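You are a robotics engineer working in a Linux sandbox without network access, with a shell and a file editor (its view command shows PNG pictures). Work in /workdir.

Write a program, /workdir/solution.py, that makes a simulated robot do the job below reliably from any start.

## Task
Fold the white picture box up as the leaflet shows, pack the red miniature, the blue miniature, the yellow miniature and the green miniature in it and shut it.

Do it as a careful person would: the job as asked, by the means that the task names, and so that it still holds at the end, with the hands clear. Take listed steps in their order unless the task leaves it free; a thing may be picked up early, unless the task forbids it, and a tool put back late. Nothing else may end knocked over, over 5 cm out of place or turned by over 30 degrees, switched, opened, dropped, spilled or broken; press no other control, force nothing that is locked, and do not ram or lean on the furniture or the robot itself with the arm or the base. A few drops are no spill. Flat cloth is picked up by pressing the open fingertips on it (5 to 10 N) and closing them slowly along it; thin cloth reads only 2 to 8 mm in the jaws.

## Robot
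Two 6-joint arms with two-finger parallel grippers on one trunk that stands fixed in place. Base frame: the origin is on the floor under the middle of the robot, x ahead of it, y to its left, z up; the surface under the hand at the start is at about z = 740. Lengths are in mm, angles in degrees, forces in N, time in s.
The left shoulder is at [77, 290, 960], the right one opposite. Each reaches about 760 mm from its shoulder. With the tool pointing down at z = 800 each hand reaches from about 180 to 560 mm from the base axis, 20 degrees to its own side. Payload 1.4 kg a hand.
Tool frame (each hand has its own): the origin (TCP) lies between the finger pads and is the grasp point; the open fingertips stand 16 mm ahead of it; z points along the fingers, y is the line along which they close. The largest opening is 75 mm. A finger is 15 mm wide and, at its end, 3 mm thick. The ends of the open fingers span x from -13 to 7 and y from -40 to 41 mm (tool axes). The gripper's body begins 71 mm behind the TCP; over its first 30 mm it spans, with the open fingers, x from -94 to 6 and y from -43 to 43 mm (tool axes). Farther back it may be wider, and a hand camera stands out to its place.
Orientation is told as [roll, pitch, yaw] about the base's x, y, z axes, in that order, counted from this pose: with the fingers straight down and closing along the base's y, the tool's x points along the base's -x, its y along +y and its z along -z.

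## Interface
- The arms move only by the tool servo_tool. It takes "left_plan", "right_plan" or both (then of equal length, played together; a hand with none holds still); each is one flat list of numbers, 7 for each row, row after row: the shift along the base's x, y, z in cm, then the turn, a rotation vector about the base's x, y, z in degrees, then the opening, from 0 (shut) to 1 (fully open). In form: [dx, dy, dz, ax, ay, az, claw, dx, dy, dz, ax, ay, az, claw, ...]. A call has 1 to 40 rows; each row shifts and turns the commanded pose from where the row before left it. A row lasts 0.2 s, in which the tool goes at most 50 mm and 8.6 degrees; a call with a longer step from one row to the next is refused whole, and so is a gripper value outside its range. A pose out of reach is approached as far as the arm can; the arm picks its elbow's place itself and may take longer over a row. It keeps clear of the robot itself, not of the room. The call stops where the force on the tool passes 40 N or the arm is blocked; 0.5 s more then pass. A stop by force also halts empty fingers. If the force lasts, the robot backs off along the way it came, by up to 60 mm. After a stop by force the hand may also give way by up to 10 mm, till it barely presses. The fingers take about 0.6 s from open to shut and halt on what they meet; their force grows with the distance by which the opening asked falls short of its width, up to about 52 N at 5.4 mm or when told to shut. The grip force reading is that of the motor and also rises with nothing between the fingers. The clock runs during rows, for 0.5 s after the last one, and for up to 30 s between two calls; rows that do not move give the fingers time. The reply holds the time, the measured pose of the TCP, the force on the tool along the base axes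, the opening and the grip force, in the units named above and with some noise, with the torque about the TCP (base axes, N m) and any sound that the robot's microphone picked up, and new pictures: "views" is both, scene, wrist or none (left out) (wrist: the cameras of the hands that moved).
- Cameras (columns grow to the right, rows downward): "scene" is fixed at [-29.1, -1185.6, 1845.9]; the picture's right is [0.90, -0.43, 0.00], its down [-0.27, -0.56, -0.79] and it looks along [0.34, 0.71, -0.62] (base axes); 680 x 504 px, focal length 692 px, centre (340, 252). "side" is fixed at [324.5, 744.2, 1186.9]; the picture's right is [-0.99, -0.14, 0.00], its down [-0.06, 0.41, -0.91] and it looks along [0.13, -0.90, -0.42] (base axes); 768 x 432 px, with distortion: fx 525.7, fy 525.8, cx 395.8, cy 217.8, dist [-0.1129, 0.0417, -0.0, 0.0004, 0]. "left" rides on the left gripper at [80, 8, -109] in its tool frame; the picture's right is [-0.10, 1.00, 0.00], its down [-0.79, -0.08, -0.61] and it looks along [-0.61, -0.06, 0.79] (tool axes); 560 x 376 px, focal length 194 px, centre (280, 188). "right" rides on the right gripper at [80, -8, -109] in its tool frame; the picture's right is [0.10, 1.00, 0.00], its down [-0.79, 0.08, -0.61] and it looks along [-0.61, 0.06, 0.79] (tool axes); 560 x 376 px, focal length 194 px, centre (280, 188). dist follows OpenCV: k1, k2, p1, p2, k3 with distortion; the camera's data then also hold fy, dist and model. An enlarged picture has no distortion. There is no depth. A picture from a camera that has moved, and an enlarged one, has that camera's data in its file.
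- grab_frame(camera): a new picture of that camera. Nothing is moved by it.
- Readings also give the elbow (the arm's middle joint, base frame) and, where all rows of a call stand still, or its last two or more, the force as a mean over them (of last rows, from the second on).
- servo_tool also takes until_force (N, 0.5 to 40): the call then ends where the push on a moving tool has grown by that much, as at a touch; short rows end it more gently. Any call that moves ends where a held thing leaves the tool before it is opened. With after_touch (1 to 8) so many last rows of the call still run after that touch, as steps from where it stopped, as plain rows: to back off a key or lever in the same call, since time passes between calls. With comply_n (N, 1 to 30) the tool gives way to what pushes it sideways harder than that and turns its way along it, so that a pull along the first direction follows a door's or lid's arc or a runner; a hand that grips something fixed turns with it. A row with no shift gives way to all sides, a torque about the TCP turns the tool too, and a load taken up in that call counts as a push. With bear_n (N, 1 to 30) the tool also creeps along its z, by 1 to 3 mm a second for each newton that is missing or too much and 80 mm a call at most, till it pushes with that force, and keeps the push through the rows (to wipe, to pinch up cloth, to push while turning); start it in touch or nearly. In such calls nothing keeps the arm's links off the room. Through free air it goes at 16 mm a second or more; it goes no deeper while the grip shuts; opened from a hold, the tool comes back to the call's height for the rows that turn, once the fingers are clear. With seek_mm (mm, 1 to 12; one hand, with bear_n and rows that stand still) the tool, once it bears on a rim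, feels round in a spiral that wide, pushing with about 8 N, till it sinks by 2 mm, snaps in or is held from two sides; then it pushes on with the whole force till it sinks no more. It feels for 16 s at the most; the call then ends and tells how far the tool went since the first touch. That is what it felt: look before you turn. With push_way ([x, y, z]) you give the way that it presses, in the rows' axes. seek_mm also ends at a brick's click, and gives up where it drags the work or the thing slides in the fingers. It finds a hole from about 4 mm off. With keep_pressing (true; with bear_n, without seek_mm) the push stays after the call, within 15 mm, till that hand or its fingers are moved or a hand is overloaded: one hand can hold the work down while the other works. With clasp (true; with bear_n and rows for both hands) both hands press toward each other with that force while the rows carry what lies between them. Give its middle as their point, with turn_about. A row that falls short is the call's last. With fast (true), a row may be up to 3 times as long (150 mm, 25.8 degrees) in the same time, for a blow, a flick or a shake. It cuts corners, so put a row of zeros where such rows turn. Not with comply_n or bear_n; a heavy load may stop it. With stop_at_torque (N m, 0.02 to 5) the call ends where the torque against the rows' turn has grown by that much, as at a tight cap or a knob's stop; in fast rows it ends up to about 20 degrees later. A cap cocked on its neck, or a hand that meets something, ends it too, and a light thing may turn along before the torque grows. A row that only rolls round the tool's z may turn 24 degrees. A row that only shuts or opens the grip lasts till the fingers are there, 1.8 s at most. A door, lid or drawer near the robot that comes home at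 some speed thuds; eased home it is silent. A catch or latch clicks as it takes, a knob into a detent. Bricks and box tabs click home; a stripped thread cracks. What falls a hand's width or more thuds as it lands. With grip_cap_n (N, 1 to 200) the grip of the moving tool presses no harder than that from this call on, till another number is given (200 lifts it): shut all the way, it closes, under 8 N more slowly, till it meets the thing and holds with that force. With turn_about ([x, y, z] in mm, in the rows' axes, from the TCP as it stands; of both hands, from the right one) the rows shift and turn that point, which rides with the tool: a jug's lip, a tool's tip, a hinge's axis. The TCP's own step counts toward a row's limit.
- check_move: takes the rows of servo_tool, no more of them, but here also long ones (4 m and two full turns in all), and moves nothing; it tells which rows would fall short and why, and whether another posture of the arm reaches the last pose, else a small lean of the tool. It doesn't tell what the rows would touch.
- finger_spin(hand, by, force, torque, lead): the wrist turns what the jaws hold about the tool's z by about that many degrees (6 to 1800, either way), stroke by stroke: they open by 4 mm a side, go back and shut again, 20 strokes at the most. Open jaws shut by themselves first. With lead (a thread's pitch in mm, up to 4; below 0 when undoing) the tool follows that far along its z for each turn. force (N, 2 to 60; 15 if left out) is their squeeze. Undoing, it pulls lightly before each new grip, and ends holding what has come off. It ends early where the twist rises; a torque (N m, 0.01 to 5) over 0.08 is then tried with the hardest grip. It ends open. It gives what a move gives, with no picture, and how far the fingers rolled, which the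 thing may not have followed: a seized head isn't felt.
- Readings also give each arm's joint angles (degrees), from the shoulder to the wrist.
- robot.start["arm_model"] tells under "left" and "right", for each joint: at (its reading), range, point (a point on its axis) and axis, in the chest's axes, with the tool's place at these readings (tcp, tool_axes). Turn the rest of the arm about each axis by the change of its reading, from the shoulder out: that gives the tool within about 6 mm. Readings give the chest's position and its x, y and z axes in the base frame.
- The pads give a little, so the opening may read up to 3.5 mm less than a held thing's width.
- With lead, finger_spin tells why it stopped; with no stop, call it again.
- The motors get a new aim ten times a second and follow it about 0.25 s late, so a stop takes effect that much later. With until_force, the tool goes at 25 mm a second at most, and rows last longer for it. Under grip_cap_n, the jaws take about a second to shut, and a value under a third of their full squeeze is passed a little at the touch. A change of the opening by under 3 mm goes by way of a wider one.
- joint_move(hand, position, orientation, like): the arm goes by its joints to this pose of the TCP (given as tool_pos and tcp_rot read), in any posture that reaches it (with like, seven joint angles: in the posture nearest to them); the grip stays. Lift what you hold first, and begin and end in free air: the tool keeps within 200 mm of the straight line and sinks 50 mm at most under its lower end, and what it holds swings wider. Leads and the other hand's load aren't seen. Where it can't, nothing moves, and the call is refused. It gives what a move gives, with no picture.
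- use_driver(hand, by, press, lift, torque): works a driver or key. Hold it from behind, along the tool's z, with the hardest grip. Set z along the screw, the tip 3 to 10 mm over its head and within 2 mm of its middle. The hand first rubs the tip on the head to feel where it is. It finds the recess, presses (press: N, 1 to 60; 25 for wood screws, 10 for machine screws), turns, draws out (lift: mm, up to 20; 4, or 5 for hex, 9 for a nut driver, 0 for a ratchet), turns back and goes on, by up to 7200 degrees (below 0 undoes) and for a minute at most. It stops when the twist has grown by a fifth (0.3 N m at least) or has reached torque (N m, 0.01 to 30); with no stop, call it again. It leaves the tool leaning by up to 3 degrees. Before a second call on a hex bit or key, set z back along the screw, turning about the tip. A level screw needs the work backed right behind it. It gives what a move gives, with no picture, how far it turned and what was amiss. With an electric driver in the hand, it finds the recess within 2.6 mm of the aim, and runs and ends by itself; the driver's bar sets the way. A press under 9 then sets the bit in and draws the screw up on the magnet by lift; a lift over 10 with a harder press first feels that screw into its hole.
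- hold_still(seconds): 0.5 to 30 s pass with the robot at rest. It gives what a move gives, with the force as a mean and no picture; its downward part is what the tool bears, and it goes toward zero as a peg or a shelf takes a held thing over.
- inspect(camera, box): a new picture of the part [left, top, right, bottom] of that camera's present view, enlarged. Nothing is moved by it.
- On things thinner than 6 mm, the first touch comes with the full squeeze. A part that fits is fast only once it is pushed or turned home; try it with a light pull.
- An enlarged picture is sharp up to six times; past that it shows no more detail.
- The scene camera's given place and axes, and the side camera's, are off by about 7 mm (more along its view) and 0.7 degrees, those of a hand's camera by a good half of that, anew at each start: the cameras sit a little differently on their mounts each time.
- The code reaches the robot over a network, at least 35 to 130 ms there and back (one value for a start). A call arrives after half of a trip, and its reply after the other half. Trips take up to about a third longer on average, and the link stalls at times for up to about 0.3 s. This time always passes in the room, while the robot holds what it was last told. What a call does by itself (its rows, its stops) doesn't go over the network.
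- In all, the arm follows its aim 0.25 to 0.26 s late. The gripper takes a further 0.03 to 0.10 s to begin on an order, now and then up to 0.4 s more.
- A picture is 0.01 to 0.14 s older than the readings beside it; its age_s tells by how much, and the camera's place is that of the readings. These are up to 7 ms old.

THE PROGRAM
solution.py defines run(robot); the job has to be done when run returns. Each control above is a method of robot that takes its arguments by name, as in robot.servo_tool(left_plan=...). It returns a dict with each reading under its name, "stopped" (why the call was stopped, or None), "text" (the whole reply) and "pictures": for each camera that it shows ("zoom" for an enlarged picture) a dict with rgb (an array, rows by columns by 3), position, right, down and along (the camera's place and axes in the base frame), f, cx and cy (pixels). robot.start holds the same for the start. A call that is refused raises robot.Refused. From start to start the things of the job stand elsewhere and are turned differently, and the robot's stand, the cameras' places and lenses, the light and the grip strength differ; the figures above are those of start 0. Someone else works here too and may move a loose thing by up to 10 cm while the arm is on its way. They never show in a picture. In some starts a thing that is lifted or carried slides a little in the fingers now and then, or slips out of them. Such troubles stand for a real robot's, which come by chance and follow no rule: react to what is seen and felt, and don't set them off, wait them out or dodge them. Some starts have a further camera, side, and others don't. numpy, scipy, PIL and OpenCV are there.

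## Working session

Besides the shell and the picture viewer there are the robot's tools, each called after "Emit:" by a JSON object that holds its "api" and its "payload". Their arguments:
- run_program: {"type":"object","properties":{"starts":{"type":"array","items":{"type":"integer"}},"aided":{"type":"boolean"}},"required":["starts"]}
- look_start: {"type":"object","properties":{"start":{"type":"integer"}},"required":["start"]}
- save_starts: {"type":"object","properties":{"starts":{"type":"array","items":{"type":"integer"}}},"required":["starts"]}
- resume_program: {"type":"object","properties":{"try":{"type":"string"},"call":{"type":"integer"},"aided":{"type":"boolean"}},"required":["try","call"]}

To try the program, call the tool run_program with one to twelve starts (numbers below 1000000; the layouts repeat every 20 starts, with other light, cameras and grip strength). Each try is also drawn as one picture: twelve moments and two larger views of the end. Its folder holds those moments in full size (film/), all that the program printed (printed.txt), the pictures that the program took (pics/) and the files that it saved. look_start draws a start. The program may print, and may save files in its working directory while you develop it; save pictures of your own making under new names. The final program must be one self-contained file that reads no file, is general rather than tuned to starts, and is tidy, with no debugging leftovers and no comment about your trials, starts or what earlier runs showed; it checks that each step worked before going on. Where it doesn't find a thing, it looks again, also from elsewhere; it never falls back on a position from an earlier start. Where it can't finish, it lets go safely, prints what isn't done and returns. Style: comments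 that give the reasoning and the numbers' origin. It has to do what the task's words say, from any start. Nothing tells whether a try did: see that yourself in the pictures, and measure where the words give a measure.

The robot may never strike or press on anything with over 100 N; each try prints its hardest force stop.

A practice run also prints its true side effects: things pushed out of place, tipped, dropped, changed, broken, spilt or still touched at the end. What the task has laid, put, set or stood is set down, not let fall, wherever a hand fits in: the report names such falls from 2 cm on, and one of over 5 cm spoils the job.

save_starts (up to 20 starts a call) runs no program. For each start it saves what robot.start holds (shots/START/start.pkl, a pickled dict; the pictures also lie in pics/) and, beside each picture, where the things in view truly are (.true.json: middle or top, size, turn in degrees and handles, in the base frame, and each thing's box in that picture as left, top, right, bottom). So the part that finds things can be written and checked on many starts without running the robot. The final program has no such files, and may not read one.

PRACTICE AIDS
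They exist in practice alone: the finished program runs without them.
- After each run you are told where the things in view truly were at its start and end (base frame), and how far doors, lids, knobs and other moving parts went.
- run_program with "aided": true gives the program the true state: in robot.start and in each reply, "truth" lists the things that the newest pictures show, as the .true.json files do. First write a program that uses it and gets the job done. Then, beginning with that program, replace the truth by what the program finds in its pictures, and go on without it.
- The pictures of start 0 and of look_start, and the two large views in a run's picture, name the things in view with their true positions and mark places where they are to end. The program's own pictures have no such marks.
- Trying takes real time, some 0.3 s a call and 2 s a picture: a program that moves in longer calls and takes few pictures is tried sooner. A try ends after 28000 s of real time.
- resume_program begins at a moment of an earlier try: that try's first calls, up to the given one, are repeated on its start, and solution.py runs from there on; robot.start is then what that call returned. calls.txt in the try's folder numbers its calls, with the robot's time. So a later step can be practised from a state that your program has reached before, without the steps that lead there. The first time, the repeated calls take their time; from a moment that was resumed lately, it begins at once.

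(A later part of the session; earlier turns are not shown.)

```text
truly, parts that move: white picture box inner wall turns from 90 (shut) to 0 (open) degrees: 0 at the start, 0 to 111.1 on the way, 91.5 at the end; white picture box wall top turns from 90 (shut) to 0 (open) degrees: 0 at the start, -0.1 to 97.6 on the way, 87.5 at the end; white picture box back wall turns from 90 (shut) to 0 (open) degrees: -0 at the start, -0.2 to 90.6 on the way, 87 at the end; white picture box front wall turns from 90 (shut) to 0 (open) degrees: -0 at the start, -0.3 to 91.1 on the way, 89.2 at the end; white picture box right back ear turns from 90 (shut) to 0 (open) degrees: 0 at the start, -3.9 to 152.8 on the way, 89.6 at the end; white picture box lid turns from 90 (shut) to 0 (open) degrees: 0 at the start, -1.9 to 95.1 on the way, 95 at the end; white picture box left front ear turns from 90 (shut) to 0 (open) degrees: 0 at the start, -4.1 to 164.3 on the way, 89.5 at the end; white picture box left back ear turns from 90 (shut) to 0 (open) degrees: 0 at the start, -4.1 to 148 on the way, 89.6 at the end

start 55: the program ran to its end; ended at 808 s after 457 calls; force stops 2, the hardest at 40 N; side effects: none; picture: runs/076_start55/film.png
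truly, at the start (base frame, mm): white picture box middle [382.0, 222.0, 741.0], turned 172.0 degrees; red miniature middle [568.0, 206.0, 754.0], turned -82.0 degrees; white picture box inside top [382.0, 220.0, 743.0], turned 172.0 degrees; blue miniature middle [575.0, 124.0, 754.0], turned -87.0 degrees; yellow miniature middle [582.0, 42.0, 754.0], turned -84.0 degrees; green miniature middle [589.0, -40.0, 754.0], turned -88.0 degrees; white picture box right side middle [272.0, 238.0, 741.0], turned to 0.0 degrees (shut 90.0, open 0.0); white picture box right front ear middle [289.0, 354.0, 741.0], turned to 0.0 degrees (shut 90.0, open 0.0); white picture box right back ear middle [256.0, 124.0, 741.0], turned to 0.0 degrees (shut 90.0, open 0.0); white picture box front wall middle [399.0, 337.0, 741.0], turned to -0.0 degrees (shut 90.0, open 0.0); white picture box back wall middle [365.0, 107.0, 741.0], turned to -0.0 degrees (shut 90.0, open 0.0); white picture box wall top middle [402.0, 360.0, 741.0], turned to 0.0 degrees (shut 90.0, open 0.0); white picture box inner wall middle [405.0, 382.0, 741.0], turned to 0.0 degrees (shut 90.0, open 0.0); white picture box left side middle [492.0, 206.0, 741.0], turned to 0.0 degrees (shut 90.0, open 0.0); white picture box left front ear middle [509.0, 322.0, 741.0], turned to 0.0 degrees (shut 90.0, open 0.0); white picture box left back ear middle [475.0, 92.0, 741.0], turned to 0.0 degrees (shut 90.0, open 0.0)
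truly, at the end (base frame, mm): white picture box middle [375.0, 6.0, 741.0], turned 178.0 degrees; red miniature middle [568.0, 206.0, 754.0], turned -82.0 degrees; white picture box inside top [374.0, 4.0, 743.0], turned 178.0 degrees; blue miniature middle [575.0, 124.0, 754.0], turned -87.0 degrees; yellow miniature middle [582.0, 42.0, 754.0], turned -84.0 degrees; green miniature middle [589.0, -40.0, 754.0], turned -88.0 degrees; white picture box left front ear middle [450.0, 91.0, 765.0], turned to 103.0 degrees (shut 90.0, open 0.0); drying board middle [578.0, 83.0, 743.0], turned -85.0 degrees; white picture box left side middle [470.0, 2.0, 761.0], turned to 79.1 degrees (shut 90.0, open 0.0); white picture box inner wall middle [379.0, 138.0, 773.0], turned to 69.3 degrees (shut 90.0, open 0.0); white picture box wall top middle [379.0, 143.0, 753.0], turned to 30.3 degrees (shut 90.0, open 0.0); white picture box front wall middle [379.0, 121.0, 746.0], turned to 13.1 degrees (shut 90.0, open 0.0); white picture box right front ear middle [308.0, 101.0, 764.0], turned to 91.0 degrees (shut 90.0, open 0.0); white picture box left back ear middle [445.0, -90.0, 765.0], turned to 89.0 degrees (shut 90.0, open 0.0); white picture box right side middle [280.0, 9.0, 761.0], turned to 82.0 degrees (shut 90.0, open 0.0); white picture box lid flap middle [363.0, -328.0, 752.0], turned to 0.5 degrees (shut 90.0, open 0.0)
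truly, parts that move: white picture box right side turns from 90 (shut) to 0 (open) degrees: 0 at the start, 0 to 137.4 on the way, 82 at the end; white picture box right front ear turns from 90 (shut) to 0 (open) degrees: 0 at the start, -4.4 to 152.7 on the way, 91 at the end; white picture box right back ear turns from 90 (shut) to 0 (open) degrees: 0 at the start, -4.7 to 154.7 on the way, 91 at the end; white picture box front wall turns from 90 (shut) to 0 (open) degrees: -0 at the start, -0.1 to 91.1 on the way, 13.1 at the end; white picture box back wall turns from 90 (shut) to 0 (open) degrees: -0 at the start, -0.3 to 20 on the way, 3.9 at the end; white picture box wall top turns from 90 (shut) to 0 (open) degrees: 0 at the start, 0 to 59.7 on the way, 30.3 at the end; white picture box inner wall turns from 90 (shut) to 0 (open) degrees: 0 at the start, 0 to 122.4 on the way, 69.3 at the end; white picture box left side turns from 90 (shut) to 0 (open) degrees: 0 at the start, 0 to 137.1 on the way, 79.1 at the end

start 56: the program ran to its end; ended at 466 s after 314 calls; force stops 6, the hardest at 40 N; side effects: flat box left side is still touched; picture: runs/076_start56/film.png
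truly, at the start (base frame, mm): white picture box middle [449.0, 42.0, 741.0], turned 175.0 degrees; red miniature middle [635.0, 53.0, 754.0], turned -92.0 degrees; white picture box inside top [449.0, 41.0, 743.0], turned 175.0 degrees; blue miniature middle [627.0, -29.0, 754.0], turned -97.0 degrees; yellow miniature middle [620.0, -110.0, 754.0], turned -94.0 degrees; green miniature middle [613.0, -192.0, 754.0], turned -98.0 degrees; white picture box right lid wing middle [327.0, -178.0, 741.0], turned to 0.0 degrees (shut 90.0, open 0.0); white picture box lid middle [429.0, -184.0, 741.0], turned to 0.0 degrees (shut 90.0, open 0.0); white picture box right back ear middle [328.0, -63.0, 741.0], turned to 0.0 degrees (shut 90.0, open 0.0); white picture box lid flap middle [420.0, -290.0, 741.0], turned to 0.0 degrees (shut 90.0, open 0.0); white picture box back wall middle [439.0, -73.0, 741.0], turned to -0.0 degrees (shut 90.0, open 0.0); white picture box right front ear middle [348.0, 169.0, 741.0], turned to 0.0 degrees (shut 90.0, open 0.0); white picture box left lid wing middle [530.0, -195.0, 741.0], turned to 0.0 degrees (shut 90.0, open 0.0); white picture box right side middle [338.0, 52.0, 741.0], turned to 0.0 degrees (shut 90.0, open 0.0); white picture box left back ear middle [549.0, -82.0, 741.0], turned to 0.0 degrees (shut 90.0, open 0.0); white picture box front wall middle [459.0, 158.0, 741.0], turned to -0.0 degrees (shut 90.0, open 0.0)
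truly, at the end (base frame, mm): white picture box middle [375.0, 2.0, 742.0], turned 176.0 degrees; red miniature middle [635.0, 53.0, 754.0], turned -92.0 degrees; white picture box inside top [375.0, 0.0, 743.0], turned 176.0 degrees; blue miniature middle [627.0, -29.0, 754.0], turned -97.0 degrees; yellow miniature middle [620.0, -110.0, 754.0], turned -94.0 degrees; green miniature middle [613.0, -192.0, 754.0], turned -98.0 degrees; white picture box left back ear middle [477.0, -122.0, 742.0], turned to 0.3 degrees (shut 90.0, open 0.0); white picture box left front ear middle [494.0, 111.0, 742.0], turned to 0.2 degrees (shut 90.0, open 0.0); white picture box left side middle [486.0, -6.0, 741.0], turned to -0.0 degrees (shut 90.0, open 0.0); white picture box back wall middle [366.0, -114.0, 742.0], turned to 0.0 degrees (shut 90.0, open 0.0); white picture box front wall middle [383.0, 118.0, 742.0], turned to 0.3 degrees (shut 90.0, open 0.0); white picture box wall top middle [385.0, 140.0, 742.0], turned to -0.0 degrees (shut 90.0, open 0.0); white picture box inner wall middle [386.0, 163.0, 742.0], turned to -0.0 degrees (shut 90.0, open 0.0); white picture box left lid wing middle [460.0, -235.0, 742.0], turned to 0.0 degrees (shut 90.0, open 0.0); white picture box lid middle [358.0, -225.0, 742.0], turned to -0.0 degrees (shut 90.0, open 0.0); drying board middle [624.0, -69.0, 743.0], turned -95.0 degrees
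truly, parts that move: white picture box right lid wing turns from 90 (shut) to 0 (open) degrees: 0 at the start, -3.6 to 0 on the way, -0.2 at the end; white picture box lid turns from 90 (shut) to 0 (open) degrees: 0 at the start, -1.4 to 0.1 on the way, -0 at the end; white picture box right back ear turns from 90 (shut) to 0 (open) degrees: 0 at the start, 0 to 0.3 on the way, 0.3 at the end; white picture box lid flap turns from 90 (shut) to 0 (open) degrees: 0 at the start, 0 to 0 on the way, 0 at the end; white picture box back wall turns from 90 (shut) to 0 (open) degrees: -0 at the start, -0 to 1 on the way, 0 at the end; white picture box right front ear turns from 90 (shut) to 0 (open) degrees: 0 at the start, 0 to 0.2 on the way, 0.2 at the end; white picture box left lid wing turns from 90 (shut) to 0 (open) degrees: 0 at the start, 0 to 0 on the way, 0 at the end; white picture box right side turns from 90 (shut) to 0 (open) degrees: 0 at the start, 0 to 0.2 on the way, 0.2 at the end

start 57: the program ran to its end; ended at 993 s after 612 calls; force stops 1, the hardest at 40 N; side effects: flat box front is still touched; picture: runs/076_start57/film.png
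truly, at the start (base frame, mm): white picture box middle [396.0, 97.0, 741.0], turned -178.0 degrees; red miniature middle [594.0, 114.0, 754.0], turned -93.0 degrees; white picture box inside top [396.0, 95.0, 743.0], turned -178.0 degrees; blue miniature middle [586.0, 32.0, 754.0], turned -98.0 degrees; yellow miniature middle [578.0, -49.0, 754.0], turned -95.0 degrees; green miniature middle [570.0, -131.0, 754.0], turned -99.0 degrees; white picture box right lid wing middle [302.0, -137.0, 741.0], turned to 0.0 degrees (shut 90.0, open 0.0); white picture box lid middle [404.0, -131.0, 741.0], turned to 0.0 degrees (shut 90.0, open 0.0); white picture box right back ear middle [289.0, -22.0, 741.0], turned to 0.0 degrees (shut 90.0, open 0.0); white picture box back wall middle [400.0, -20.0, 741.0], turned to -0.0 degrees (shut 90.0, open 0.0); white picture box lid flap middle [407.0, -237.0, 741.0], turned to 0.0 degrees (shut 90.0, open 0.0); white picture box right front ear middle [282.0, 210.0, 741.0], turned to 0.0 degrees (shut 90.0, open 0.0); white picture box right side middle [285.0, 93.0, 741.0], turned to 0.0 degrees (shut 90.0, open 0.0); white picture box front wall middle [393.0, 213.0, 741.0], turned to -0.0 degrees (shut 90.0, open 0.0); white picture box left lid wing middle [505.0, -130.0, 741.0], turned to 0.0 degrees (shut 90.0, open 0.0); white picture box wall top middle [392.0, 236.0, 741.0], turned to 0.0 degrees (shut 90.0, open 0.0)
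truly, at the end (base frame, mm): white picture box middle [370.0, 13.0, 742.0], turned -179.0 degrees; red miniature middle [594.0, 114.0, 754.0], turned -93.0 degrees; white picture box inside top [370.0, 12.0, 743.0], turned -179.0 degrees; blue miniature middle [586.0, 32.0, 754.0], turned -98.0 degrees; yellow miniature middle [578.0, -49.0, 754.0], turned -95.0 degrees; green miniature middle [570.0, -131.0, 754.0], turned -99.0 degrees; white picture box front wall middle [368.0, 129.0, 745.0], turned to 8.8 degrees (shut 90.0, open 0.0); white picture box inner wall middle [367.0, 146.0, 769.0], turned to 75.9 degrees (shut 90.0, open 0.0); white picture box wall top middle [367.0, 151.0, 750.0], turned to 29.9 degrees (shut 90.0, open 0.0); white picture box right front ear middle [297.0, 105.0, 764.0], turned to 89.0 degrees (shut 90.0, open 0.0); white picture box left front ear middle [441.0, 104.0, 766.0], turned to 99.8 degrees (shut 90.0, open 0.0); white picture box right back ear middle [299.0, -81.0, 764.0], turned to 90.0 degrees (shut 90.0, open 0.0); white picture box right side middle [275.0, 11.0, 761.0], turned to 80.9 degrees (shut 90.0, open 0.0); white picture box right lid wing middle [273.0, -219.0, 742.0], turned to 0.9 degrees (shut 90.0, open 0.0); white picture box left side middle [466.0, 15.0, 761.0], turned to 77.4 degrees (shut 90.0, open 0.0); white picture box back wall middle [372.0, -103.0, 742.0], turned to -0.1 degrees (shut 90.0, open 0.0)
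truly, parts that move: white picture box right lid wing turns from 90 (shut) to 0 (open) degrees: 0 at the start, 0 to 11 on the way, 0.9 at the end; white picture box lid turns from 90 (shut) to 0 (open) degrees: 0 at the start, -0.3 to 0.2 on the way, 0.1 at the end; white picture box right back ear turns from 90 (shut) to 0 (open) degrees: 0 at the start, -2.9 to 152.2 on the way, 90 at the end; white picture box back wall turns from 90 (shut) to 0 (open) degrees: -0 at the start, -1.8 to 4.6 on the way, -0.1 at the end; white picture box lid flap turns from 90 (shut) to 0 (open) degrees: 0 at the start, 0 to 0.7 on the way, 0.4 at the end; white picture box right front ear turns from 90 (shut) to 0 (open) degrees: 0 at the start, -2.9 to 150.6 on the way, 89 at the end; white picture box right side turns from 90 (shut) to 0 (open) degrees: 0 at the start, 0 to 135.7 on the way, 80.9 at the end; white picture box front wall turns from 90 (shut) to 0 (open) degrees: -0 at the start, -0.2 to 90.8 on the way, 8.8 at the end

start 58: the program ran to its end; ended at 831 s after 459 calls; force stops 1, the hardest at 40 N; side effects: flat box front is still touched; picture: runs/076_start58/film.png
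truly, at the start (base frame, mm): white picture box middle [327.0, 167.0, 741.0], turned -169.0 degrees; red miniature middle [553.0, -229.0, 754.0], turned 97.0 degrees; white picture box inside top [327.0, 165.0, 743.0], turned -169.0 degrees; blue miniature middle [548.0, -147.0, 754.0], turned 92.0 degrees; yellow miniature middle [543.0, -65.0, 754.0], turned 95.0 degrees; green miniature middle [538.0, 17.0, 754.0], turned 91.0 degrees; white picture box lid flap middle [389.0, -161.0, 741.0], turned to 0.0 degrees (shut 90.0, open 0.0); white picture box lid middle [369.0, -57.0, 741.0], turned to 0.0 degrees (shut 90.0, open 0.0); white picture box right lid wing middle [270.0, -78.0, 741.0], turned to 0.0 degrees (shut 90.0, open 0.0); white picture box right side middle [218.0, 146.0, 741.0], turned to 0.0 degrees (shut 90.0, open 0.0); white picture box right back ear middle [240.0, 33.0, 741.0], turned to 0.0 degrees (shut 90.0, open 0.0); white picture box left lid wing middle [470.0, -40.0, 741.0], turned to 0.0 degrees (shut 90.0, open 0.0); white picture box back wall middle [349.0, 53.0, 741.0], turned to -0.0 degrees (shut 90.0, open 0.0); drying board middle [546.0, -106.0, 743.0], turned 94.0 degrees; white picture box right front ear middle [196.0, 262.0, 741.0], turned to 0.0 degrees (shut 90.0, open 0.0); white picture box front wall middle [305.0, 281.0, 741.0], turned to -0.0 degrees (shut 90.0, open 0.0)
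truly, at the end (base frame, mm): white picture box middle [378.0, 7.0, 741.0], turned 178.0 degrees; red miniature middle [553.0, -229.0, 754.0], turned 97.0 degrees; white picture box inside top [378.0, 5.0, 743.0], turned 178.0 degrees; blue miniature middle [548.0, -147.0, 754.0], turned 92.0 degrees; yellow miniature middle [543.0, -65.0, 754.0], turned 95.0 degrees; green miniature middle [538.0, 17.0, 754.0], turned 91.0 degrees; white picture box front wall middle [383.0, 122.0, 747.0], turned to 15.3 degrees (shut 90.0, open 0.0); white picture box inner wall middle [383.0, 137.0, 774.0], turned to 71.0 degrees (shut 90.0, open 0.0); white picture box wall top middle [383.0, 143.0, 754.0], turned to 31.5 degrees (shut 90.0, open 0.0); white picture box right front ear middle [311.0, 103.0, 764.0], turned to 89.8 degrees (shut 90.0, open 0.0); white picture box left front ear middle [453.0, 98.0, 765.0], turned to 87.9 degrees (shut 90.0, open 0.0); white picture box right back ear middle [302.0, -83.0, 764.0], turned to 91.8 degrees (shut 90.0, open 0.0); white picture box right side middle [284.0, 11.0, 761.0], turned to 81.7 degrees (shut 90.0, open 0.0); white picture box right lid wing middle [267.0, -219.0, 746.0], turned to 1.0 degrees (shut 90.0, open 0.0); white picture box back wall middle [373.0, -109.0, 743.0], turned to 3.3 degrees (shut 90.0, open 0.0); white picture box left side middle [473.0, 3.0, 761.0], turned to 78.8 degrees (shut 90.0, open 0.0)
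truly, parts that move: white picture box lid flap turns from 90 (shut) to 0 (open) degrees: 0 at the start, 0 to 0.4 on the way, 0.3 at the end; white picture box lid turns from 90 (shut) to 0 (open) degrees: 0 at the start, -2.2 to 0.1 on the way, -2.1 at the end; white picture box right lid wing turns from 90 (shut) to 0 (open) degrees: 0 at the start, 0 to 10.1 on the way, 1 at the end; white picture box right side turns from 90 (shut) to 0 (open) degrees: 0 at the start, 0 to 137.2 on the way, 81.7 at the end; white picture box right back ear turns from 90 (shut) to 0 (open) degrees: 0 at the start, -6 to 154.9 on the way, 91.8 at the end; white picture box left lid wing turns from 90 (shut) to 0 (open) degrees: 0 at the start, 0 to 0.5 on the way, 0.4 at the end; white picture box back wall turns from 90 (shut) to 0 (open) degrees: -0 at the start, -0.1 to 19.2 on the way, 3.3 at the end; white picture box right front ear turns from 90 (shut) to 0 (open) degrees: 0 at the start, -6 to 150.5 on the way, 89.8 at the end

start 59: the program ran to its end; ended at 889 s after 537 calls; force stops 0; side effects: flat box is still touched; flat box front is still touched; picture: runs/076_start59/film.png
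truly, at the start (base frame, mm): white picture box middle [312.0, 11.0, 741.0], turned 155.0 degrees; red miniature middle [558.0, 151.0, 754.0], turned -93.0 degrees; white picture box inside top [312.0, 9.0, 743.0], turned 155.0 degrees; blue miniature middle [549.0, 69.0, 754.0], turned -98.0 degrees; yellow miniature middle [541.0, -12.0, 754.0], turned -95.0 degrees; green miniature middle [532.0, -94.0, 754.0], turned -99.0 degrees; white picture box inner wall middle [380.0, 158.0, 741.0], turned to 0.0 degrees (shut 90.0, open 0.0); white picture box wall top middle [370.0, 137.0, 741.0], turned to 0.0 degrees (shut 90.0, open 0.0); white picture box front wall middle [361.0, 116.0, 741.0], turned to -0.0 degrees (shut 90.0, open 0.0); white picture box right front ear middle [260.0, 164.0, 741.0], turned to 0.0 degrees (shut 90.0, open 0.0); white picture box back wall middle [264.0, -95.0, 741.0], turned to -0.0 degrees (shut 90.0, open 0.0); white picture box left front ear middle [462.0, 71.0, 741.0], turned to 0.0 degrees (shut 90.0, open 0.0); white picture box left back ear middle [365.0, -140.0, 741.0], turned to 0.0 degrees (shut 90.0, open 0.0); white picture box left lid wing middle [310.0, -241.0, 741.0], turned to 0.0 degrees (shut 90.0, open 0.0); white picture box lid middle [218.0, -196.0, 741.0], turned to 0.0 degrees (shut 90.0, open 0.0); white picture box right side middle [211.0, 57.0, 741.0], turned to 0.0 degrees (shut 90.0, open 0.0)
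truly, at the end (base frame, mm): white picture box middle [372.0, 25.0, 741.0], turned -178.0 degrees; red miniature middle [558.0, 151.0, 754.0], turned -93.0 degrees; white picture box inside top [372.0, 24.0, 743.0], turned -178.0 degrees; blue miniature middle [549.0, 69.0, 754.0], turned -98.0 degrees; yellow miniature middle [541.0, -12.0, 754.0], turned -95.0 degrees; green miniature middle [532.0, -94.0, 754.0], turned -99.0 degrees; white picture box front wall middle [369.0, 141.0, 746.0], turned to 13.9 degrees (shut 90.0, open 0.0); white picture box inner wall middle [369.0, 155.0, 772.0], turned to 74.7 degrees (shut 90.0, open 0.0); white picture box wall top middle [368.0, 162.0, 753.0], turned to 30.4 degrees (shut 90.0, open 0.0); white picture box right front ear middle [300.0, 117.0, 764.0], turned to 89.5 degrees (shut 90.0, open 0.0); white picture box left front ear middle [441.0, 122.0, 765.0], turned to 87.0 degrees (shut 90.0, open 0.0); white picture box right back ear middle [303.0, -69.0, 763.0], turned to 92.4 degrees (shut 90.0, open 0.0); white picture box right side middle [278.0, 23.0, 761.0], turned to 82.8 degrees (shut 90.0, open 0.0); white picture box left side middle [467.0, 28.0, 761.0], turned to 79.7 degrees (shut 90.0, open 0.0); white picture box right lid wing middle [277.0, -207.0, 746.0], turned to 0.9 degrees (shut 90.0, open 0.0); white picture box back wall middle [375.0, -91.0, 743.0], turned to 3.2 degrees (shut 90.0, open 0.0)
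truly, parts that move: white picture box inner wall turns from 90 (shut) to 0 (open) degrees: 0 at the start, 0 to 132.6 on the way, 74.7 at the end; white picture box wall top turns from 90 (shut) to 0 (open) degrees: 0 at the start, 0 to 59.6 on the way, 30.4 at the end; white picture box front wall turns from 90 (shut) to 0 (open) degrees: -0 at the start, -0.1 to 90.9 on the way, 13.9 at the end; white picture box right front ear turns from 90 (shut) to 0 (open) degrees: 0 at the start, -6.3 to 150 on the way, 89.5 at the end; white picture box back wall turns from 90 (shut) to 0 (open) degrees: -0 at the start, -0.3 to 18.5 on the way, 3.2 at the end; white picture box left front ear turns from 90 (shut) to 0 (open) degrees: 0 at the start, -2.4 to 145.9 on the way, 87 at the end; white picture box left back ear turns from 90 (shut) to 0 (open) degrees: 0 at the start, -2.3 to 147.6 on the way, 87.4 at the end; white picture box left lid wing turns from 90 (shut) to 0 (open) degrees: 0 at the start, 0 to 0.4 on the way, 0.3 at the end

start 60: the program ran to its end; ended at 217 s after 141 calls; force stops 0; side effects: flat box on the floor; flat box left dust is still touched; picture: runs/076_start60/film.png
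truly, at the start (base frame, mm): white picture box middle [405.0, 65.0, 741.0], turned -173.0 degrees; red miniature middle [628.0, -98.0, 754.0], turned 94.0 degrees; white picture box inside top [406.0, 64.0, 743.0], turned -173.0 degrees; blue miniature middle [626.0, -16.0, 754.0], turned 89.0 degrees; yellow miniature middle [624.0, 66.0, 754.0], turned 92.0 degrees; green miniature middle [622.0, 148.0, 754.0], turned 88.0 degrees; white picture box front wall middle [391.0, 181.0, 741.0], turned to -0.0 degrees (shut 90.0, open 0.0); white picture box wall top middle [388.0, 204.0, 741.0], turned to 0.0 degrees (shut 90.0, open 0.0); white picture box inner wall middle [386.0, 226.0, 741.0], turned to 0.0 degrees (shut 90.0, open 0.0); white picture box right front ear middle [281.0, 168.0, 741.0], turned to 0.0 degrees (shut 90.0, open 0.0); white picture box right side middle [295.0, 52.0, 741.0], turned to 0.0 degrees (shut 90.0, open 0.0); white picture box left front ear middle [501.0, 196.0, 741.0], turned to 0.0 degrees (shut 90.0, open 0.0); white picture box right lid wing middle [332.0, -175.0, 741.0], turned to 0.0 degrees (shut 90.0, open 0.0); white picture box right back ear middle [310.0, -63.0, 741.0], turned to 0.0 degrees (shut 90.0, open 0.0); white picture box lid middle [433.0, -160.0, 741.0], turned to 0.0 degrees (shut 90.0, open 0.0); white picture box left side middle [516.0, 79.0, 741.0], turned to 0.0 degrees (shut 90.0, open 0.0)
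truly, at the end (base frame, mm): white picture box middle [189.0, 208.0, 85.0], turned 6.0 degrees; red miniature middle [628.0, -98.0, 754.0], turned 94.0 degrees; blue miniature middle [626.0, -16.0, 754.0], turned 89.0 degrees; yellow miniature middle [624.0, 66.0, 754.0], turned 92.0 degrees; green miniature middle [622.0, 148.0, 754.0], turned 88.0 degrees; drying board middle [625.0, 25.0, 743.0], turned 91.0 degrees
truly, parts that move: white picture box front wall turns from 90 (shut) to 0 (open) degrees: -0 at the start, -0 to 1.5 on the way, 0.4 at the end; white picture box wall top turns from 90 (shut) to 0 (open) degrees: 0 at the start, 0 to 0 on the way, 0 at the end; white picture box inner wall turns from 90 (shut) to 0 (open) degrees: 0 at the start, 0 to 0 on the way, 0 at the end; white picture box right front ear turns from 90 (shut) to 0 (open) degrees: 0 at the start, 0 to 0.1 on the way, 0.1 at the end; white picture box right side turns from 90 (shut) to 0 (open) degrees: 0 at the start, -0.4 to 0 on the way, -0.3 at the end; white picture box left front ear turns from 90 (shut) to 0 (open) degrees: 0 at the start, 0 to 0.1 on the way, 0.1 at the end; white picture box right lid wing turns from 90 (shut) to 0 (open) degrees: 0 at the start, -1.4 to 0.5 on the way, 0.5 at the end; white picture box right back ear turns from 90 (shut) to 0 (open) degrees: 0 at the start, 0 to 0.2 on the way, 0.2 at the end

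start 61: the program ran to its end; ended at 1019 s after 605 calls; force stops 1, the hardest at 40 N; side effects: flat box front is still touched; flat box roll is still touched; flat box inner is still touched; picture: runs/076_start61/film.png
truly, at the start (base frame, mm): white picture box middle [299.0, 62.0, 741.0], turned -162.0 degrees; red miniature middle [534.0, 132.0, 754.0], turned -86.0 degrees; white picture box inside top [300.0, 61.0, 743.0], turned -162.0 degrees; blue miniature middle [535.0, 50.0, 754.0], turned -91.0 degrees; yellow miniature middle [537.0, -32.0, 754.0], turned -88.0 degrees; green miniature middle [538.0, -114.0, 754.0], turned -92.0 degrees; white picture box left front ear middle [368.0, 208.0, 741.0], turned to 0.0 degrees (shut 90.0, open 0.0); white picture box left side middle [405.0, 97.0, 741.0], turned to 0.0 degrees (shut 90.0, open 0.0); white picture box front wall middle [263.0, 173.0, 741.0], turned to -0.0 degrees (shut 90.0, open 0.0); white picture box wall top middle [256.0, 195.0, 741.0], turned to 0.0 degrees (shut 90.0, open 0.0); white picture box inner wall middle [249.0, 216.0, 741.0], turned to 0.0 degrees (shut 90.0, open 0.0); white picture box right lid wing middle [273.0, -188.0, 741.0], turned to 0.0 degrees (shut 90.0, open 0.0); white picture box lid middle [369.0, -154.0, 741.0], turned to 0.0 degrees (shut 90.0, open 0.0); white picture box back wall middle [335.0, -48.0, 741.0], turned to -0.0 degrees (shut 90.0, open 0.0); white picture box right back ear middle [229.0, -82.0, 741.0], turned to 0.0 degrees (shut 90.0, open 0.0); white picture box left back ear middle [440.0, -13.0, 741.0], turned to 0.0 degrees (shut 90.0, open 0.0)
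truly, at the end (base frame, mm): white picture box middle [369.0, -40.0, 742.0], turned 175.0 degrees; red miniature middle [534.0, 132.0, 754.0], turned -86.0 degrees; white picture box inside top [369.0, -42.0, 744.0], turned 175.0 degrees; blue miniature middle [535.0, 50.0, 754.0], turned -91.0 degrees; yellow miniature middle [537.0, -32.0, 754.0], turned -88.0 degrees; green miniature middle [538.0, -114.0, 754.0], turned -92.0 degrees; white picture box inner wall middle [381.0, 98.0, 765.0], turned to 56.0 degrees (shut 90.0, open 0.0); white picture box wall top middle [381.0, 97.0, 744.0], turned to 40.0 degrees (shut 90.0, open 0.0); white picture box front wall middle [379.0, 75.0, 741.0], turned to 0.4 degrees (shut 90.0, open 0.0); white picture box right front ear middle [307.0, 61.0, 765.0], turned to 85.9 degrees (shut 90.0, open 0.0); white picture box right back ear middle [288.0, -124.0, 766.0], turned to 96.6 degrees (shut 90.0, open 0.0); white picture box left front ear middle [448.0, 48.0, 764.0], turned to 86.2 degrees (shut 90.0, open 0.0); white picture box right side middle [274.0, -32.0, 762.0], turned to 79.8 degrees (shut 90.0, open 0.0); white picture box back wall middle [358.0, -156.0, 743.0], turned to -0.9 degrees (shut 90.0, open 0.0); white picture box right lid wing middle [248.0, -260.0, 748.0], turned to 21.3 degrees (shut 90.0, open 0.0); white picture box left side middle [463.0, -49.0, 762.0], turned to 81.2 degrees (shut 90.0, open 0.0)
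truly, parts that move: white picture box left front ear turns from 90 (shut) to 0 (open) degrees: 0 at the start, -4.1 to 145.2 on the way, 86.2 at the end; white picture box left side turns from 90 (shut) to 0 (open) degrees: 0 at the start, -0.2 to 136.3 on the way, 81.2 at the end; white picture box front wall turns from 90 (shut) to 0 (open) degrees: -0 at the start, -0.3 to 91.1 on the way, 0.4 at the end; white picture box wall top turns from 90 (shut) to 0 (open) degrees: 0 at the start, -0.6 to 60.1 on the way, 40 at the end; white picture box inner wall turns from 90 (shut) to 0 (open) degrees: 0 at the start, 0 to 131.9 on the way, 56 at the end; white picture box right lid wing turns from 90 (shut) to 0 (open) degrees: 0 at the start, 0 to 41.4 on the way, 21.3 at the end; white picture box lid turns from 90 (shut) to 0 (open) degrees: 0 at the start, -0.3 to 1.9 on the way, 0.4 at the end; white picture box back wall turns from 90 (shut) to 0 (open) degrees: -0 at the start, -1.7 to 3.5 on the way, -0.9 at the end

start 62: the program ran to its end; ended at 1107 s after 649 calls; force stops 1, the hardest at 40 N; side effects: flat box front is still touched; picture: runs/076_start62/film.png
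truly, at the start (base frame, mm): white picture box middle [371.0, 78.0, 741.0], turned -165.0 degrees; red miniature middle [573.0, 170.0, 754.0], turned 97.0 degrees; white picture box inside top [371.0, 76.0, 743.0], turned -165.0 degrees; blue miniature middle [567.0, 252.0, 754.0], turned 92.0 degrees; yellow miniature middle [561.0, 334.0, 754.0], turned 95.0 degrees; green miniature middle [555.0, 415.0, 754.0], turned 91.0 degrees; white picture box right back ear middle [294.0, -63.0, 741.0], turned to 0.0 degrees (shut 90.0, open 0.0); white picture box right side middle [263.0, 49.0, 741.0], turned to 0.0 degrees (shut 90.0, open 0.0); white picture box back wall middle [401.0, -34.0, 741.0], turned to -0.0 degrees (shut 90.0, open 0.0); white picture box right lid wing middle [333.0, -171.0, 741.0], turned to 0.0 degrees (shut 90.0, open 0.0); white picture box lid middle [430.0, -142.0, 741.0], turned to 0.0 degrees (shut 90.0, open 0.0); white picture box right front ear middle [233.0, 162.0, 741.0], turned to 0.0 degrees (shut 90.0, open 0.0); white picture box left back ear middle [508.0, -5.0, 741.0], turned to 0.0 degrees (shut 90.0, open 0.0); white picture box front wall middle [340.0, 190.0, 741.0], turned to -0.0 degrees (shut 90.0, open 0.0); white picture box left side middle [478.0, 107.0, 741.0], turned to 0.0 degrees (shut 90.0, open 0.0); white picture box wall top middle [334.0, 212.0, 741.0], turned to 0.0 degrees (shut 90.0, open 0.0)
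truly, at the end (base frame, mm): white picture box middle [374.0, 5.0, 741.0], turned -178.0 degrees; red miniature middle [573.0, 170.0, 754.0], turned 97.0 degrees; white picture box inside top [374.0, 3.0, 743.0], turned -178.0 degrees; blue miniature middle [567.0, 252.0, 754.0], turned 92.0 degrees; yellow miniature middle [561.0, 334.0, 754.0], turned 95.0 degrees; green miniature middle [555.0, 415.0, 754.0], turned 91.0 degrees; white picture box front wall middle [369.0, 121.0, 744.0], turned to 8.1 degrees (shut 90.0, open 0.0); white picture box inner wall middle [368.0, 141.0, 770.0], turned to 65.1 degrees (shut 90.0, open 0.0); white picture box wall top middle [368.0, 143.0, 749.0], turned to 29.7 degrees (shut 90.0, open 0.0); white picture box right front ear middle [298.0, 102.0, 764.0], turned to 72.7 degrees (shut 90.0, open 0.0); white picture box left front ear middle [442.0, 95.0, 765.0], turned to 103.4 degrees (shut 90.0, open 0.0); white picture box right back ear middle [305.0, -91.0, 764.0], turned to 89.9 degrees (shut 90.0, open 0.0); white picture box right side middle [279.0, 1.0, 761.0], turned to 80.6 degrees (shut 90.0, open 0.0); white picture box right lid wing middle [282.0, -229.0, 746.0], turned to 0.9 degrees (shut 90.0, open 0.0); white picture box left side middle [469.0, 9.0, 761.0], turned to 80.4 degrees (shut 90.0, open 0.0); white picture box back wall middle [379.0, -111.0, 742.0], turned to 2.9 degrees (shut 90.0, open 0.0)
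truly, parts that move: white picture box right back ear turns from 90 (shut) to 0 (open) degrees: 0 at the start, -2.1 to 152.1 on the way, 89.9 at the end; white picture box right side turns from 90 (shut) to 0 (open) degrees: 0 at the start, 0 to 135.2 on the way, 80.6 at the end; white picture box back wall turns from 90 (shut) to 0 (open) degrees: -0 at the start, -0.3 to 17.3 on the way, 2.9 at the end; white picture box right lid wing turns from 90 (shut) to 0 (open) degrees: 0 at the start, -0.2 to 3.9 on the way, 0.9 at the end; white picture box lid turns from 90 (shut) to 0 (open) degrees: 0 at the start, -2.2 to 6.5 on the way, -0.9 at the end; white picture box right front ear turns from 90 (shut) to 0 (open) degrees: 0 at the start, -1.8 to 150.3 on the way, 72.7 at the end; white picture box left back ear turns from 90 (shut) to 0 (open) degrees: 0 at the start, -7.8 to 148.3 on the way, 87.6 at the end; white picture box front wall turns from 90 (shut) to 0 (open) degrees: -0 at the start, -0.2 to 91.3 on the way, 8.1 at the end

start 63: the program ran to its end; ended at 982 s after 531 calls; force stops 3, the hardest at 40 N; side effects: flat box front is still touched; picture: runs/076_start63/film.png
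truly, at the start (base frame, mm): white picture box middle [338.0, -65.0, 741.0], turned -155.0 degrees; red miniature middle [576.0, -104.0, 754.0], turned 94.0 degrees; white picture box inside top [338.0, -66.0, 743.0], turned -155.0 degrees; blue miniature middle [574.0, -22.0, 754.0], turned 89.0 degrees; yellow miniature middle [572.0, 60.0, 754.0], turned 92.0 degrees; green miniature middle [570.0, 142.0, 754.0], turned 88.0 degrees; white picture box back wall middle [386.0, -170.0, 741.0], turned to -0.0 degrees (shut 90.0, open 0.0); white picture box inner wall middle [270.0, 82.0, 741.0], turned to 0.0 degrees (shut 90.0, open 0.0); white picture box right back ear middle [285.0, -216.0, 741.0], turned to 0.0 degrees (shut 90.0, open 0.0); white picture box wall top middle [279.0, 62.0, 741.0], turned to 0.0 degrees (shut 90.0, open 0.0); white picture box left front ear middle [389.0, 89.0, 741.0], turned to 0.0 degrees (shut 90.0, open 0.0); white picture box front wall middle [289.0, 41.0, 741.0], turned to -0.0 degrees (shut 90.0, open 0.0); white picture box lid middle [433.0, -271.0, 741.0], turned to 0.0 degrees (shut 90.0, open 0.0); white picture box right side middle [237.0, -111.0, 741.0], turned to 0.0 degrees (shut 90.0, open 0.0); white picture box right lid wing middle [342.0, -316.0, 741.0], turned to 0.0 degrees (shut 90.0, open 0.0); white picture box left back ear middle [487.0, -123.0, 741.0], turned to 0.0 degrees (shut 90.0, open 0.0)
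truly, at the end (base frame, mm): white picture box middle [365.0, -8.0, 741.0], turned 174.0 degrees; red miniature middle [576.0, -104.0, 754.0], turned 94.0 degrees; white picture box inside top [365.0, -10.0, 743.0], turned 174.0 degrees; blue miniature middle [574.0, -22.0, 754.0], turned 89.0 degrees; yellow miniature middle [572.0, 60.0, 754.0], turned 92.0 degrees; green miniature middle [570.0, 142.0, 754.0], turned 88.0 degrees; white picture box front wall middle [378.0, 107.0, 744.0], turned to 8.3 degrees (shut 90.0, open 0.0); white picture box inner wall middle [380.0, 127.0, 770.0], turned to 69.1 degrees (shut 90.0, open 0.0); white picture box wall top middle [380.0, 129.0, 749.0], turned to 28.4 degrees (shut 90.0, open 0.0); white picture box right front ear middle [304.0, 91.0, 765.0], turned to 91.8 degrees (shut 90.0, open 0.0); white picture box left front ear middle [447.0, 78.0, 765.0], turned to 88.8 degrees (shut 90.0, open 0.0); white picture box right back ear middle [283.0, -95.0, 765.0], turned to 85.3 degrees (shut 90.0, open 0.0); white picture box right side middle [271.0, 2.0, 761.0], turned to 79.5 degrees (shut 90.0, open 0.0); white picture box right lid wing middle [240.0, -226.0, 749.0], turned to 1.0 degrees (shut 90.0, open 0.0); white picture box back wall middle [353.0, -124.0, 743.0], turned to 4.8 degrees (shut 90.0, open 0.0); white picture box left side middle [460.0, -18.0, 761.0], turned to 78.2 degrees (shut 90.0, open 0.0)
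truly, parts that move: white picture box back wall turns from 90 (shut) to 0 (open) degrees: -0 at the start, -0.3 to 24.1 on the way, 4.8 at the end; white picture box inner wall turns from 90 (shut) to 0 (open) degrees: 0 at the start, 0 to 129.2 on the way, 69.1 at the end; white picture box right back ear turns from 90 (shut) to 0 (open) degrees: 0 at the start, -8.1 to 144.8 on the way, 85.3 at the end; white picture box wall top turns from 90 (shut) to 0 (open) degrees: 0 at the start, -0.3 to 62.4 on the way, 28.4 at the end; white picture box left front ear turns from 90 (shut) to 0 (open) degrees: 0 at the start, -2.1 to 149.2 on the way, 88.8 at the end; white picture box front wall turns from 90 (shut) to 0 (open) degrees: -0 at the start, -0.1 to 91.4 on the way, 8.3 at the end; white picture box lid turns from 90 (shut) to 0 (open) degrees: 0 at the start, -2.5 to 0.9 on the way, -2.4 at the end; white picture box right side turns from 90 (shut) to 0 (open) degrees: 0 at the start, 0 to 137 on the way, 79.5 at the end
```

```bash
cd /workdir && ./sum 076 && for s in 55 58 53; do echo "--- $s"; W=170 ./lg $s '== fold_front' 'TROUBLE|== raise_lid' | head -24; done
```

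```text
52 last ('fold_front', '1484') | far_s1104 near_143 ears220 | stops 0 OOR 1 ERR 27
     #471'the side+ stands at -0 degrees'; #1049'the box has moved'; #1078'the tabs are not in their slots'; #1143'the inner wall does not roll over'; #1207'the inner wall does not roll over'; #1272'the inner wall does not roll over'; 'enough'
53 last ('shut', '1011') | far_s246 near_230 ears131 front109 raise52 near_51 far_w40 flap34 pack101 | stops 1 OOR 2 ERR 4
54 last ('shut', '822') | far_s159 near_124 ears133 front110 raise53 near_52 far_w40 flap35 pack99 | stops 1 OOR 2 ERR 2
55 last ('fold_front', '421') | far_s159 near_116 ears129 | stops 2 OOR 0 ERR 26
     #282'the box is not to be seen'; #309'the tabs are not in their slots'; #377'the inner wall does not roll over'; #439'the inner wall does not roll over'; #448'the box has moved'; #457'the box has moved'; 'enough'
56 last ('fold_far_side', '17') |  | stops 6 OOR 10 ERR 42
     #81'the blank does not slide into place'; #151'the blank does not slide into place'; #215'the box is not to be seen'; #248'the box is not to be seen'; #281'the box is not to be seen'; #314'the box is not to be seen'; 'enough'
57 last ('fold_front', '453') | far_s191 near_115 ears131 | stops 2 OOR 0 ERR 25
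     #317'the tabs are not in their slots'; #395'the tabs are not in their slots'; #455'the inner wall does not roll over'; #508'the inner wall does not roll over'; #560'the inner wall does not roll over'; #612'the inner wall does not roll over'; 'enough'
58 last ('fold_front', '465') | far_s172 near_144 ears131 | stops 1 OOR 0 ERR 20
     #319'the tabs are not in their slots'; #327'the box has moved'; #337'the box has moved'; #347'the box has moved'; #409'the inner wall does not roll over'; #459'the inner wall does not roll over'; 'enough'
59 last ('fold_front', '410') | far_s145 near_118 ears130 | stops 0 OOR 0 ERR 23
     #287'the tabs are not in their slots'; #338'the inner wall does not roll over'; #390'the inner wall does not roll over'; #438'the inner wall does not roll over'; #487'the inner wall does not roll over'; #537'the inner wall does not roll over'; 'enough'
60 last ('fold_far_side', '16') |  | stops 1 OOR 4 ERR 0
     #112'the box is not to be seen'; #120'the left arm is held up'; #126'no posture for [-484.  -12.  774.]'; #131'no posture for [-484.  -12.  774.]'; #136'no posture for [-484.  -12.  774.]'; #141'no posture for [-484.  -12.  774.]'; 'enough'
61 last ('fold_front', '474') | far_s189 near_116 ears153 | stops 1 OOR 3 ERR 41
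     #337'the tabs are not in their slots'; #401'the inner wall does not roll over'; #469'the inner wall does not roll over'; #526'the inner wall does not roll over'; #546'the box has moved'; #605'the inner wall does not roll over'; 'enough'
62 last ('fold_front', '547') | far_s272 near_124 ears133 | stops 1 OOR 2 ERR 27
     #369'the box is not to be seen'; #397'the tabs are not in their slots'; #455'the inner wall does not roll over'; #520'the inner wall does not roll over'; #585'the inner wall does not roll over'; #649'the inner wall does not roll over'; 'enough'
63 last ('fold_front', '657') | far_s374 near_121 ears145 | stops 3 OOR 9 ERR 22
     #17'the box has moved'; #345'the box has moved'; #435'the tabs are not in their slots'; #462'the tabs are not in their slots'; #480'the box has moved'; #531'the inner wall does not roll over'; 'enough'
--- 55
== fold_front #215 09:38:04 t=421
v043 #219 lr 0.94 (367 1 0) off(-7 2 1) 
v044 #224 r 0.92 (365 -2 -0) front=5 
 front=91 top=47 inner=17 ear+=100 ear-=91 side+=77 side-=92 o17.7 g0 e (-2 1 1) F (1 -1 7)
 front=91 top=43 inner=48 ear+=98 ear-=91 side+=78 side-=92 o17.7 g0 e (-3 3 -1) F (1 -3 20)
 front=91 top=49 inner=41 ear+=99 ear-=92 side+=79 side-=86 o17.7 g0 e (-3 2 -1) F (1 -3 19)
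 front=87 top=48 inner=47 ear+=92 ear-=91 side+=80 side-=82 o43.5 g1 e (-1 -7 -5) F (5 -3 3)
 front=85 top=51 inner=49 ear+=90 ear-=91 side+=80 side-=82 o33.9 g1 e (-2 -5 -4) F (-6 2 7)
 front=91 top=45 inner=78 ear+=95 ear-=95 side+=82 side-=82 o30.9 g1 e (-2 -2 -6) F (-2 1 10)
 front=89 top=46 inner=94 ear+=90 ear-=90 side+=84 side-=84 o27.3 g2 e (-3 0 -8) F (-3 3 8)
 front=91 top=60 inner=120 ear+=90 ear-=90 side+=87 side-=87 o8.7 g22 e (-0 -4 -3) F (-4 2 10)
v045 #270 l 0.58/0.57/0.57 (367 1 -1) off(-8 12 1) inner=71 top=34 front=53 side-=82 side+=82 ERR inner+32 top+43 front+38
 >> 271 row 18L: the force on the tool passed its limit at 40 N (the readings are from after the stop)
 front=41 top=33 inner=72 side+=82 o0.0 g0 e (0 0 0) F (-2 2 1)
v046 #276 l 0.52/0.52/0.56 (367 -3 1) off(-5 37 2) front=42 ear-=85 ERR inner+32 top+44 ear++5 front+48 ear-+5
 front=0 top=40 inner=94 side+=82 o0.0 g0 e (-27 2 -47) F (4 -2 10)
v047 #282 l 0.41/0.40/0.53 (364 -5 5) off(-8 62 -0) front=18 ERR inner+32 top+44 front+72 ear-+5 ear++5
TROUBLE #282 Trouble('the box is not to be seen') ['fold_front', 'seat', 'sight', 'look']
--- 58
== fold_front #244 09:38:57 t=465
v050 #253 r 0.82 (369 2 -0) front=5 
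 front=91 top=52 inner=15 ear+=100 ear-=90 side+=78 side-=92 o17.9 g0 e (-1 2 -0) F (1 -2 6)
 front=91 top=50 inner=40 ear+=99 ear-=90 side+=80 side-=92 o17.9 g0 e (-3 2 -2) F (2 -1 19)
 front=91 top=58 inner=32 ear+=100 ear-=90 side+=81 side-=88 o17.9 g0 e (-3 2 -2) F (2 -1 19)
 front=86 top=57 inner=36 ear+=90 ear-=90 side+=82 side-=82 o42.9 g1 e (-2 -5 -5) F (4 -4 3)
 front=84 top=61 inner=38 ear+=90 ear-=90 side+=82 side-=82 o34.2 g0 e (-3 -4 -4) F (-6 2 6)
 front=91 top=58 inner=61 ear+=96 ear-=96 side+=84 side-=84 o31.5 g1 e (-3 -2 -6) F (-1 -1 10)
 front=88 top=58 inner=90 ear+=89 ear-=89 side+=85 side-=85 o26.2 g3 e (-4 1 -13) F (-5 4 5)
 front=91 top=60 inner=120 ear+=90 ear-=90 side+=87 side-=87 o8.7 g25 e (1 -3 -10) F (-4 2 7)
v051 #300 l 0.57/0.56/0.58 (376 9 -1) off(-11 21 1) inner=70 top=34 front=53 ear-=85 ear+=84 side-=82 side+=82 ERR inner+33 top+43 front+38 ear-+5 ear++6
 front=51 top=40 inner=86 side+=90 o0.0 g41 e (-3 -11 -9) F (-0 2 25)
v052 #306 l 0.53/0.54/0.57 (377 13 -0) front=47 ERR inner+33 top+43 ear++5 front+43
 >> 307 row 15L: the force on the tool passed its limit at 40 N (the readings are from after the stop)
 front=0 top=50 inner=124 side+=89 o0.0 g1 e (-0 -0 -0) F (4 -1 3)
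v053 #312 l 0.61/0.61/0.61 (373 8 1) front=19 ERR inner+32 top+43 front+72
 front=17 top=34 inner=71 side+=82 o0.0 g0 e (-12 -3 -26) F (0 1 16)
v055 #319 lr 0.86 (371 -3 3) off(-9 10 0) ERR inner+49 top+21 front+36
TROUBLE #319 Trouble('the tabs are not in their slots') ['fold_front']
--- 53
== fold_front #369 09:43:19 t=624
v067 #378 l 0.90 (361 4 -0) ear+=80 
 >> 380 right hand OOR: row 17 (row 17: the arm would meet the robot's body; short by 8.0 mm and 1.0 degrees)
 >> 387 right hand OOR: row 9 (row 9: the arm would meet the robot's body; short by 10.0 mm and 2.0 degrees)
v070 #388 r 0.87 (359 2 -0) off(6 -1 -0) front=5 
 front=91 top=58 inner=13 ear+=101 ear-=90 side+=80 side-=92 o18.3 g0 e (2 1 -2) F (3 -5 4)
 front=90 top=69 inner=21 ear+=100 ear-=90 side+=84 side-=92 o18.5 g0 e (2 4 -2) F (-1 -2 19)
 front=88 top=80 inner=13 ear+=99 ear-=90 side+=86 side-=88 o18.5 g0 e (1 5 -3) F (-0 -2 19)
 front=82 top=79 inner=17 ear+=88 ear-=88 side+=85 side-=85 o43.3 g1 e (2 -2 -7) F (3 -2 4)
 front=84 top=79 inner=19 ear+=92 ear-=92 side+=86 side-=86 o34.3 g1 e (2 -0 -5) F (-3 3 5)
 front=89 top=98 inner=30 ear+=91 ear-=91 side+=90 side-=90 o30.8 g2 e (1 4 -13) F (-1 1 8)
 front=88 top=98 inner=46 ear+=89 ear-=90 side+=90 side-=90 o27.3 g3 e (-0 0 0) F (1 -0 0)
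 >> 428 heard: click, click
 front=90 top=80 inner=101 ear+=90 ear-=90 side+=88 side-=88 o8.8 g29 e (5 -5 -1) F (-3 1 12)
v071 #435 l 0.93 (365 -6 -1) top=79 inner=99 front=89 ear+=90 side-=88 side+=88 
 front=90 top=90 inner=89 side+=89 o0.0 g46 e (-2 0 -5) F (-0 0 26)
== raise_lid #438 09:46:03 t=733
```

```bash
cd /workdir && diff <(sed -n '/def roll_pose/,/def seat/p' src_075/job.py) <(sed -n '/def roll_pose/,/def seat/p' src/job.py); for s in 42 47; do echo "--- $s"; W=170 ./lg $s '== fold_front' 'TROUBLE|== raise_lid' | head -16; done
```

```text
2c2
<         return (self.on('inner', (-15, np.interp(front, (20, 70), (168, 165)), -1), front=front, top=top, inner=inner),
---
>         return (self.on('inner', (0, np.interp(front, (20, 70), (168, 165)), -1), front=front, top=top, inner=inner),
11c11
<             return self.roll_pose(front, top, inner, np.interp(front + top + inner, (90, 155), (55, -10)), opening)
---
>             return self.roll_pose(front, top, inner, np.interp(front + top + inner, (90, 155), (55, -6)), opening)
13c13
<             return self.wall_grip(holder, 'side-', -50, height, 25, angle)
---
>             return self.wall_grip(holder, 'side-', -55, height, 32, angle)
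63c63
<         self.rig.go()
---
>         holder.to(holder.at() * (1, 1, 0) + (0, -70, TABLE + 90)).go()
65,70c65,70
<         for tilt, opening in ((-14, 18), (-14, 42), (0, 42)):
<             arm.to(*self.roll_pose(90, 88, 0, tilt, opening), -UP * 11, opening, 4, True)
<         self.rig.go()
<         for opening, tilt, force in ((41, 8, 14), (30, 6, 13), (27, 3, 12), (24, 0, 11), (21, 0, 10), (18, 0, 9), (15, 0, 8),
<                                      (12, 0, 8), (9, 0, 8)):
<             inner = np.degrees(np.arccos(min((opening - 9) / 23, 0.95)))
---
>         inward = self.heading() @ vec(0, -1.5, -8)
>         for top, tilt, opening in ((68, -7, 18), (68, -7, 43), (72, 14, 43), (78, 13, 34)):
>             arm.to(*self.roll_pose(90, top, 8, tilt, opening), inward, opening, 4, True).go()
>             if top > 70: self.note('front top inner ear+ ear- side+ side-')
>         for opening, tilt, force in ((31, 9, 14), (27, 4, 12), (24, 0, 11), (21, 0, 10), (18, 0, 9), (15, 0, 8), (12, 0, 8), (9, 0, 8)):
>             inner = np.degrees(np.arccos((opening - 9) / 23))
74c74
<             if opening in (41, 27): self.note('front top inner ear+ ear- side+ side-')
---
>             if opening in (31, 27): self.note('front top inner ear+ ear- side+ side-')
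75a76,77
>         if arm.opening() < 7.3:
>             return False
77c79
<             arm.to(self.place(-15, 93.5, 14), self.heading() @ turn(rock, 0, 0) @ DOWN, push=-UP * 12, step=3).wait(4).go()
---
>             arm.to(self.place(0, 93.5, 14), self.heading() @ turn(rock, 0, 0) @ DOWN, push=-UP * 12, step=3).wait(4).go()
--- 42
== fold_front #211 08:29:35 t=431
 >> 219 right hand OOR: row 10 (row 10: the arm would meet the robot's body; short by 3.0 mm and 1.0 degrees)
v048 #220 r 0.90 (354 -8 -1) front=5 
 front=90 top=64 inner=10 ear+=98 ear-=90 side+=83 side-=92 o18.4 g0 e (2 -2 -4) F (4 -5 3)
 front=90 top=72 inner=20 ear+=98 ear-=90 side+=85 side-=92 o18.4 g0 e (2 2 -3) F (2 -5 18)
 front=87 top=80 inner=15 ear+=95 ear-=89 side+=86 side-=92 o18.4 g0 e (1 4 -4) F (1 -3 18)
 front=87 top=98 inner=32 ear+=90 ear-=90 side+=90 side-=90 o42.5 g1 e (3 5 -13) F (3 -4 5)
 front=88 top=98 inner=43 ear+=90 ear-=90 side+=90 side-=90 o27.4 g5 e (2 11 -11) F (-2 2 7)
 >> 257 heard: click, click
 front=90 top=81 inner=100 ear+=90 ear-=90 side+=88 side-=88 o9.0 g24 e (1 2 -2) F (-4 2 12)
v049 #265 l 0.91 (361 -12 -2) off(-6 -11 -2) top=80 inner=98 front=89 side-=88 side+=88 
 front=89 top=91 inner=88 side+=89 o0.0 g39 e (-4 2 -6) F (-3 -0 27)
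== raise_lid #268 08:31:37 t=522
--- 47
== fold_front #206 08:30:06 t=417
v045 #215 r 0.93 (360 2 0) off(2 -7 -1) front=6 
 front=91 top=62 inner=10 ear+=100 ear-=90 side+=81 side-=92 o17.8 g0 e (4 0 -2) F (1 -3 4)
 front=90 top=70 inner=22 ear+=100 ear-=90 side+=84 side-=92 o17.8 g0 e (5 4 -1) F (2 -2 21)
 front=88 top=77 inner=16 ear+=99 ear-=90 side+=86 side-=92 o17.8 g0 e (4 5 -1) F (1 -1 21)
 front=88 top=98 inner=34 ear+=90 ear-=89 side+=90 side-=90 o40.9 g1 e (2 9 -19) F (2 -4 4)
 front=88 top=98 inner=55 ear+=90 ear-=90 side+=90 side-=90 o26.8 g3 e (0 -0 0) F (1 -1 2)
 front=90 top=76 inner=104 ear+=90 ear-=90 side+=88 side-=88 o8.8 g30 e (6 -7 -3) F (-3 2 10)
v046 #256 l 0.83 (365 -2 -0) top=76 inner=102 front=89 side-=88 side+=88 
 >> 257 heard: click, click
 front=90 top=90 inner=89 side+=89 o0.0 g41 e (0 -1 -5) F (1 -1 25)
== raise_lid #259 08:32:06 t=508
```

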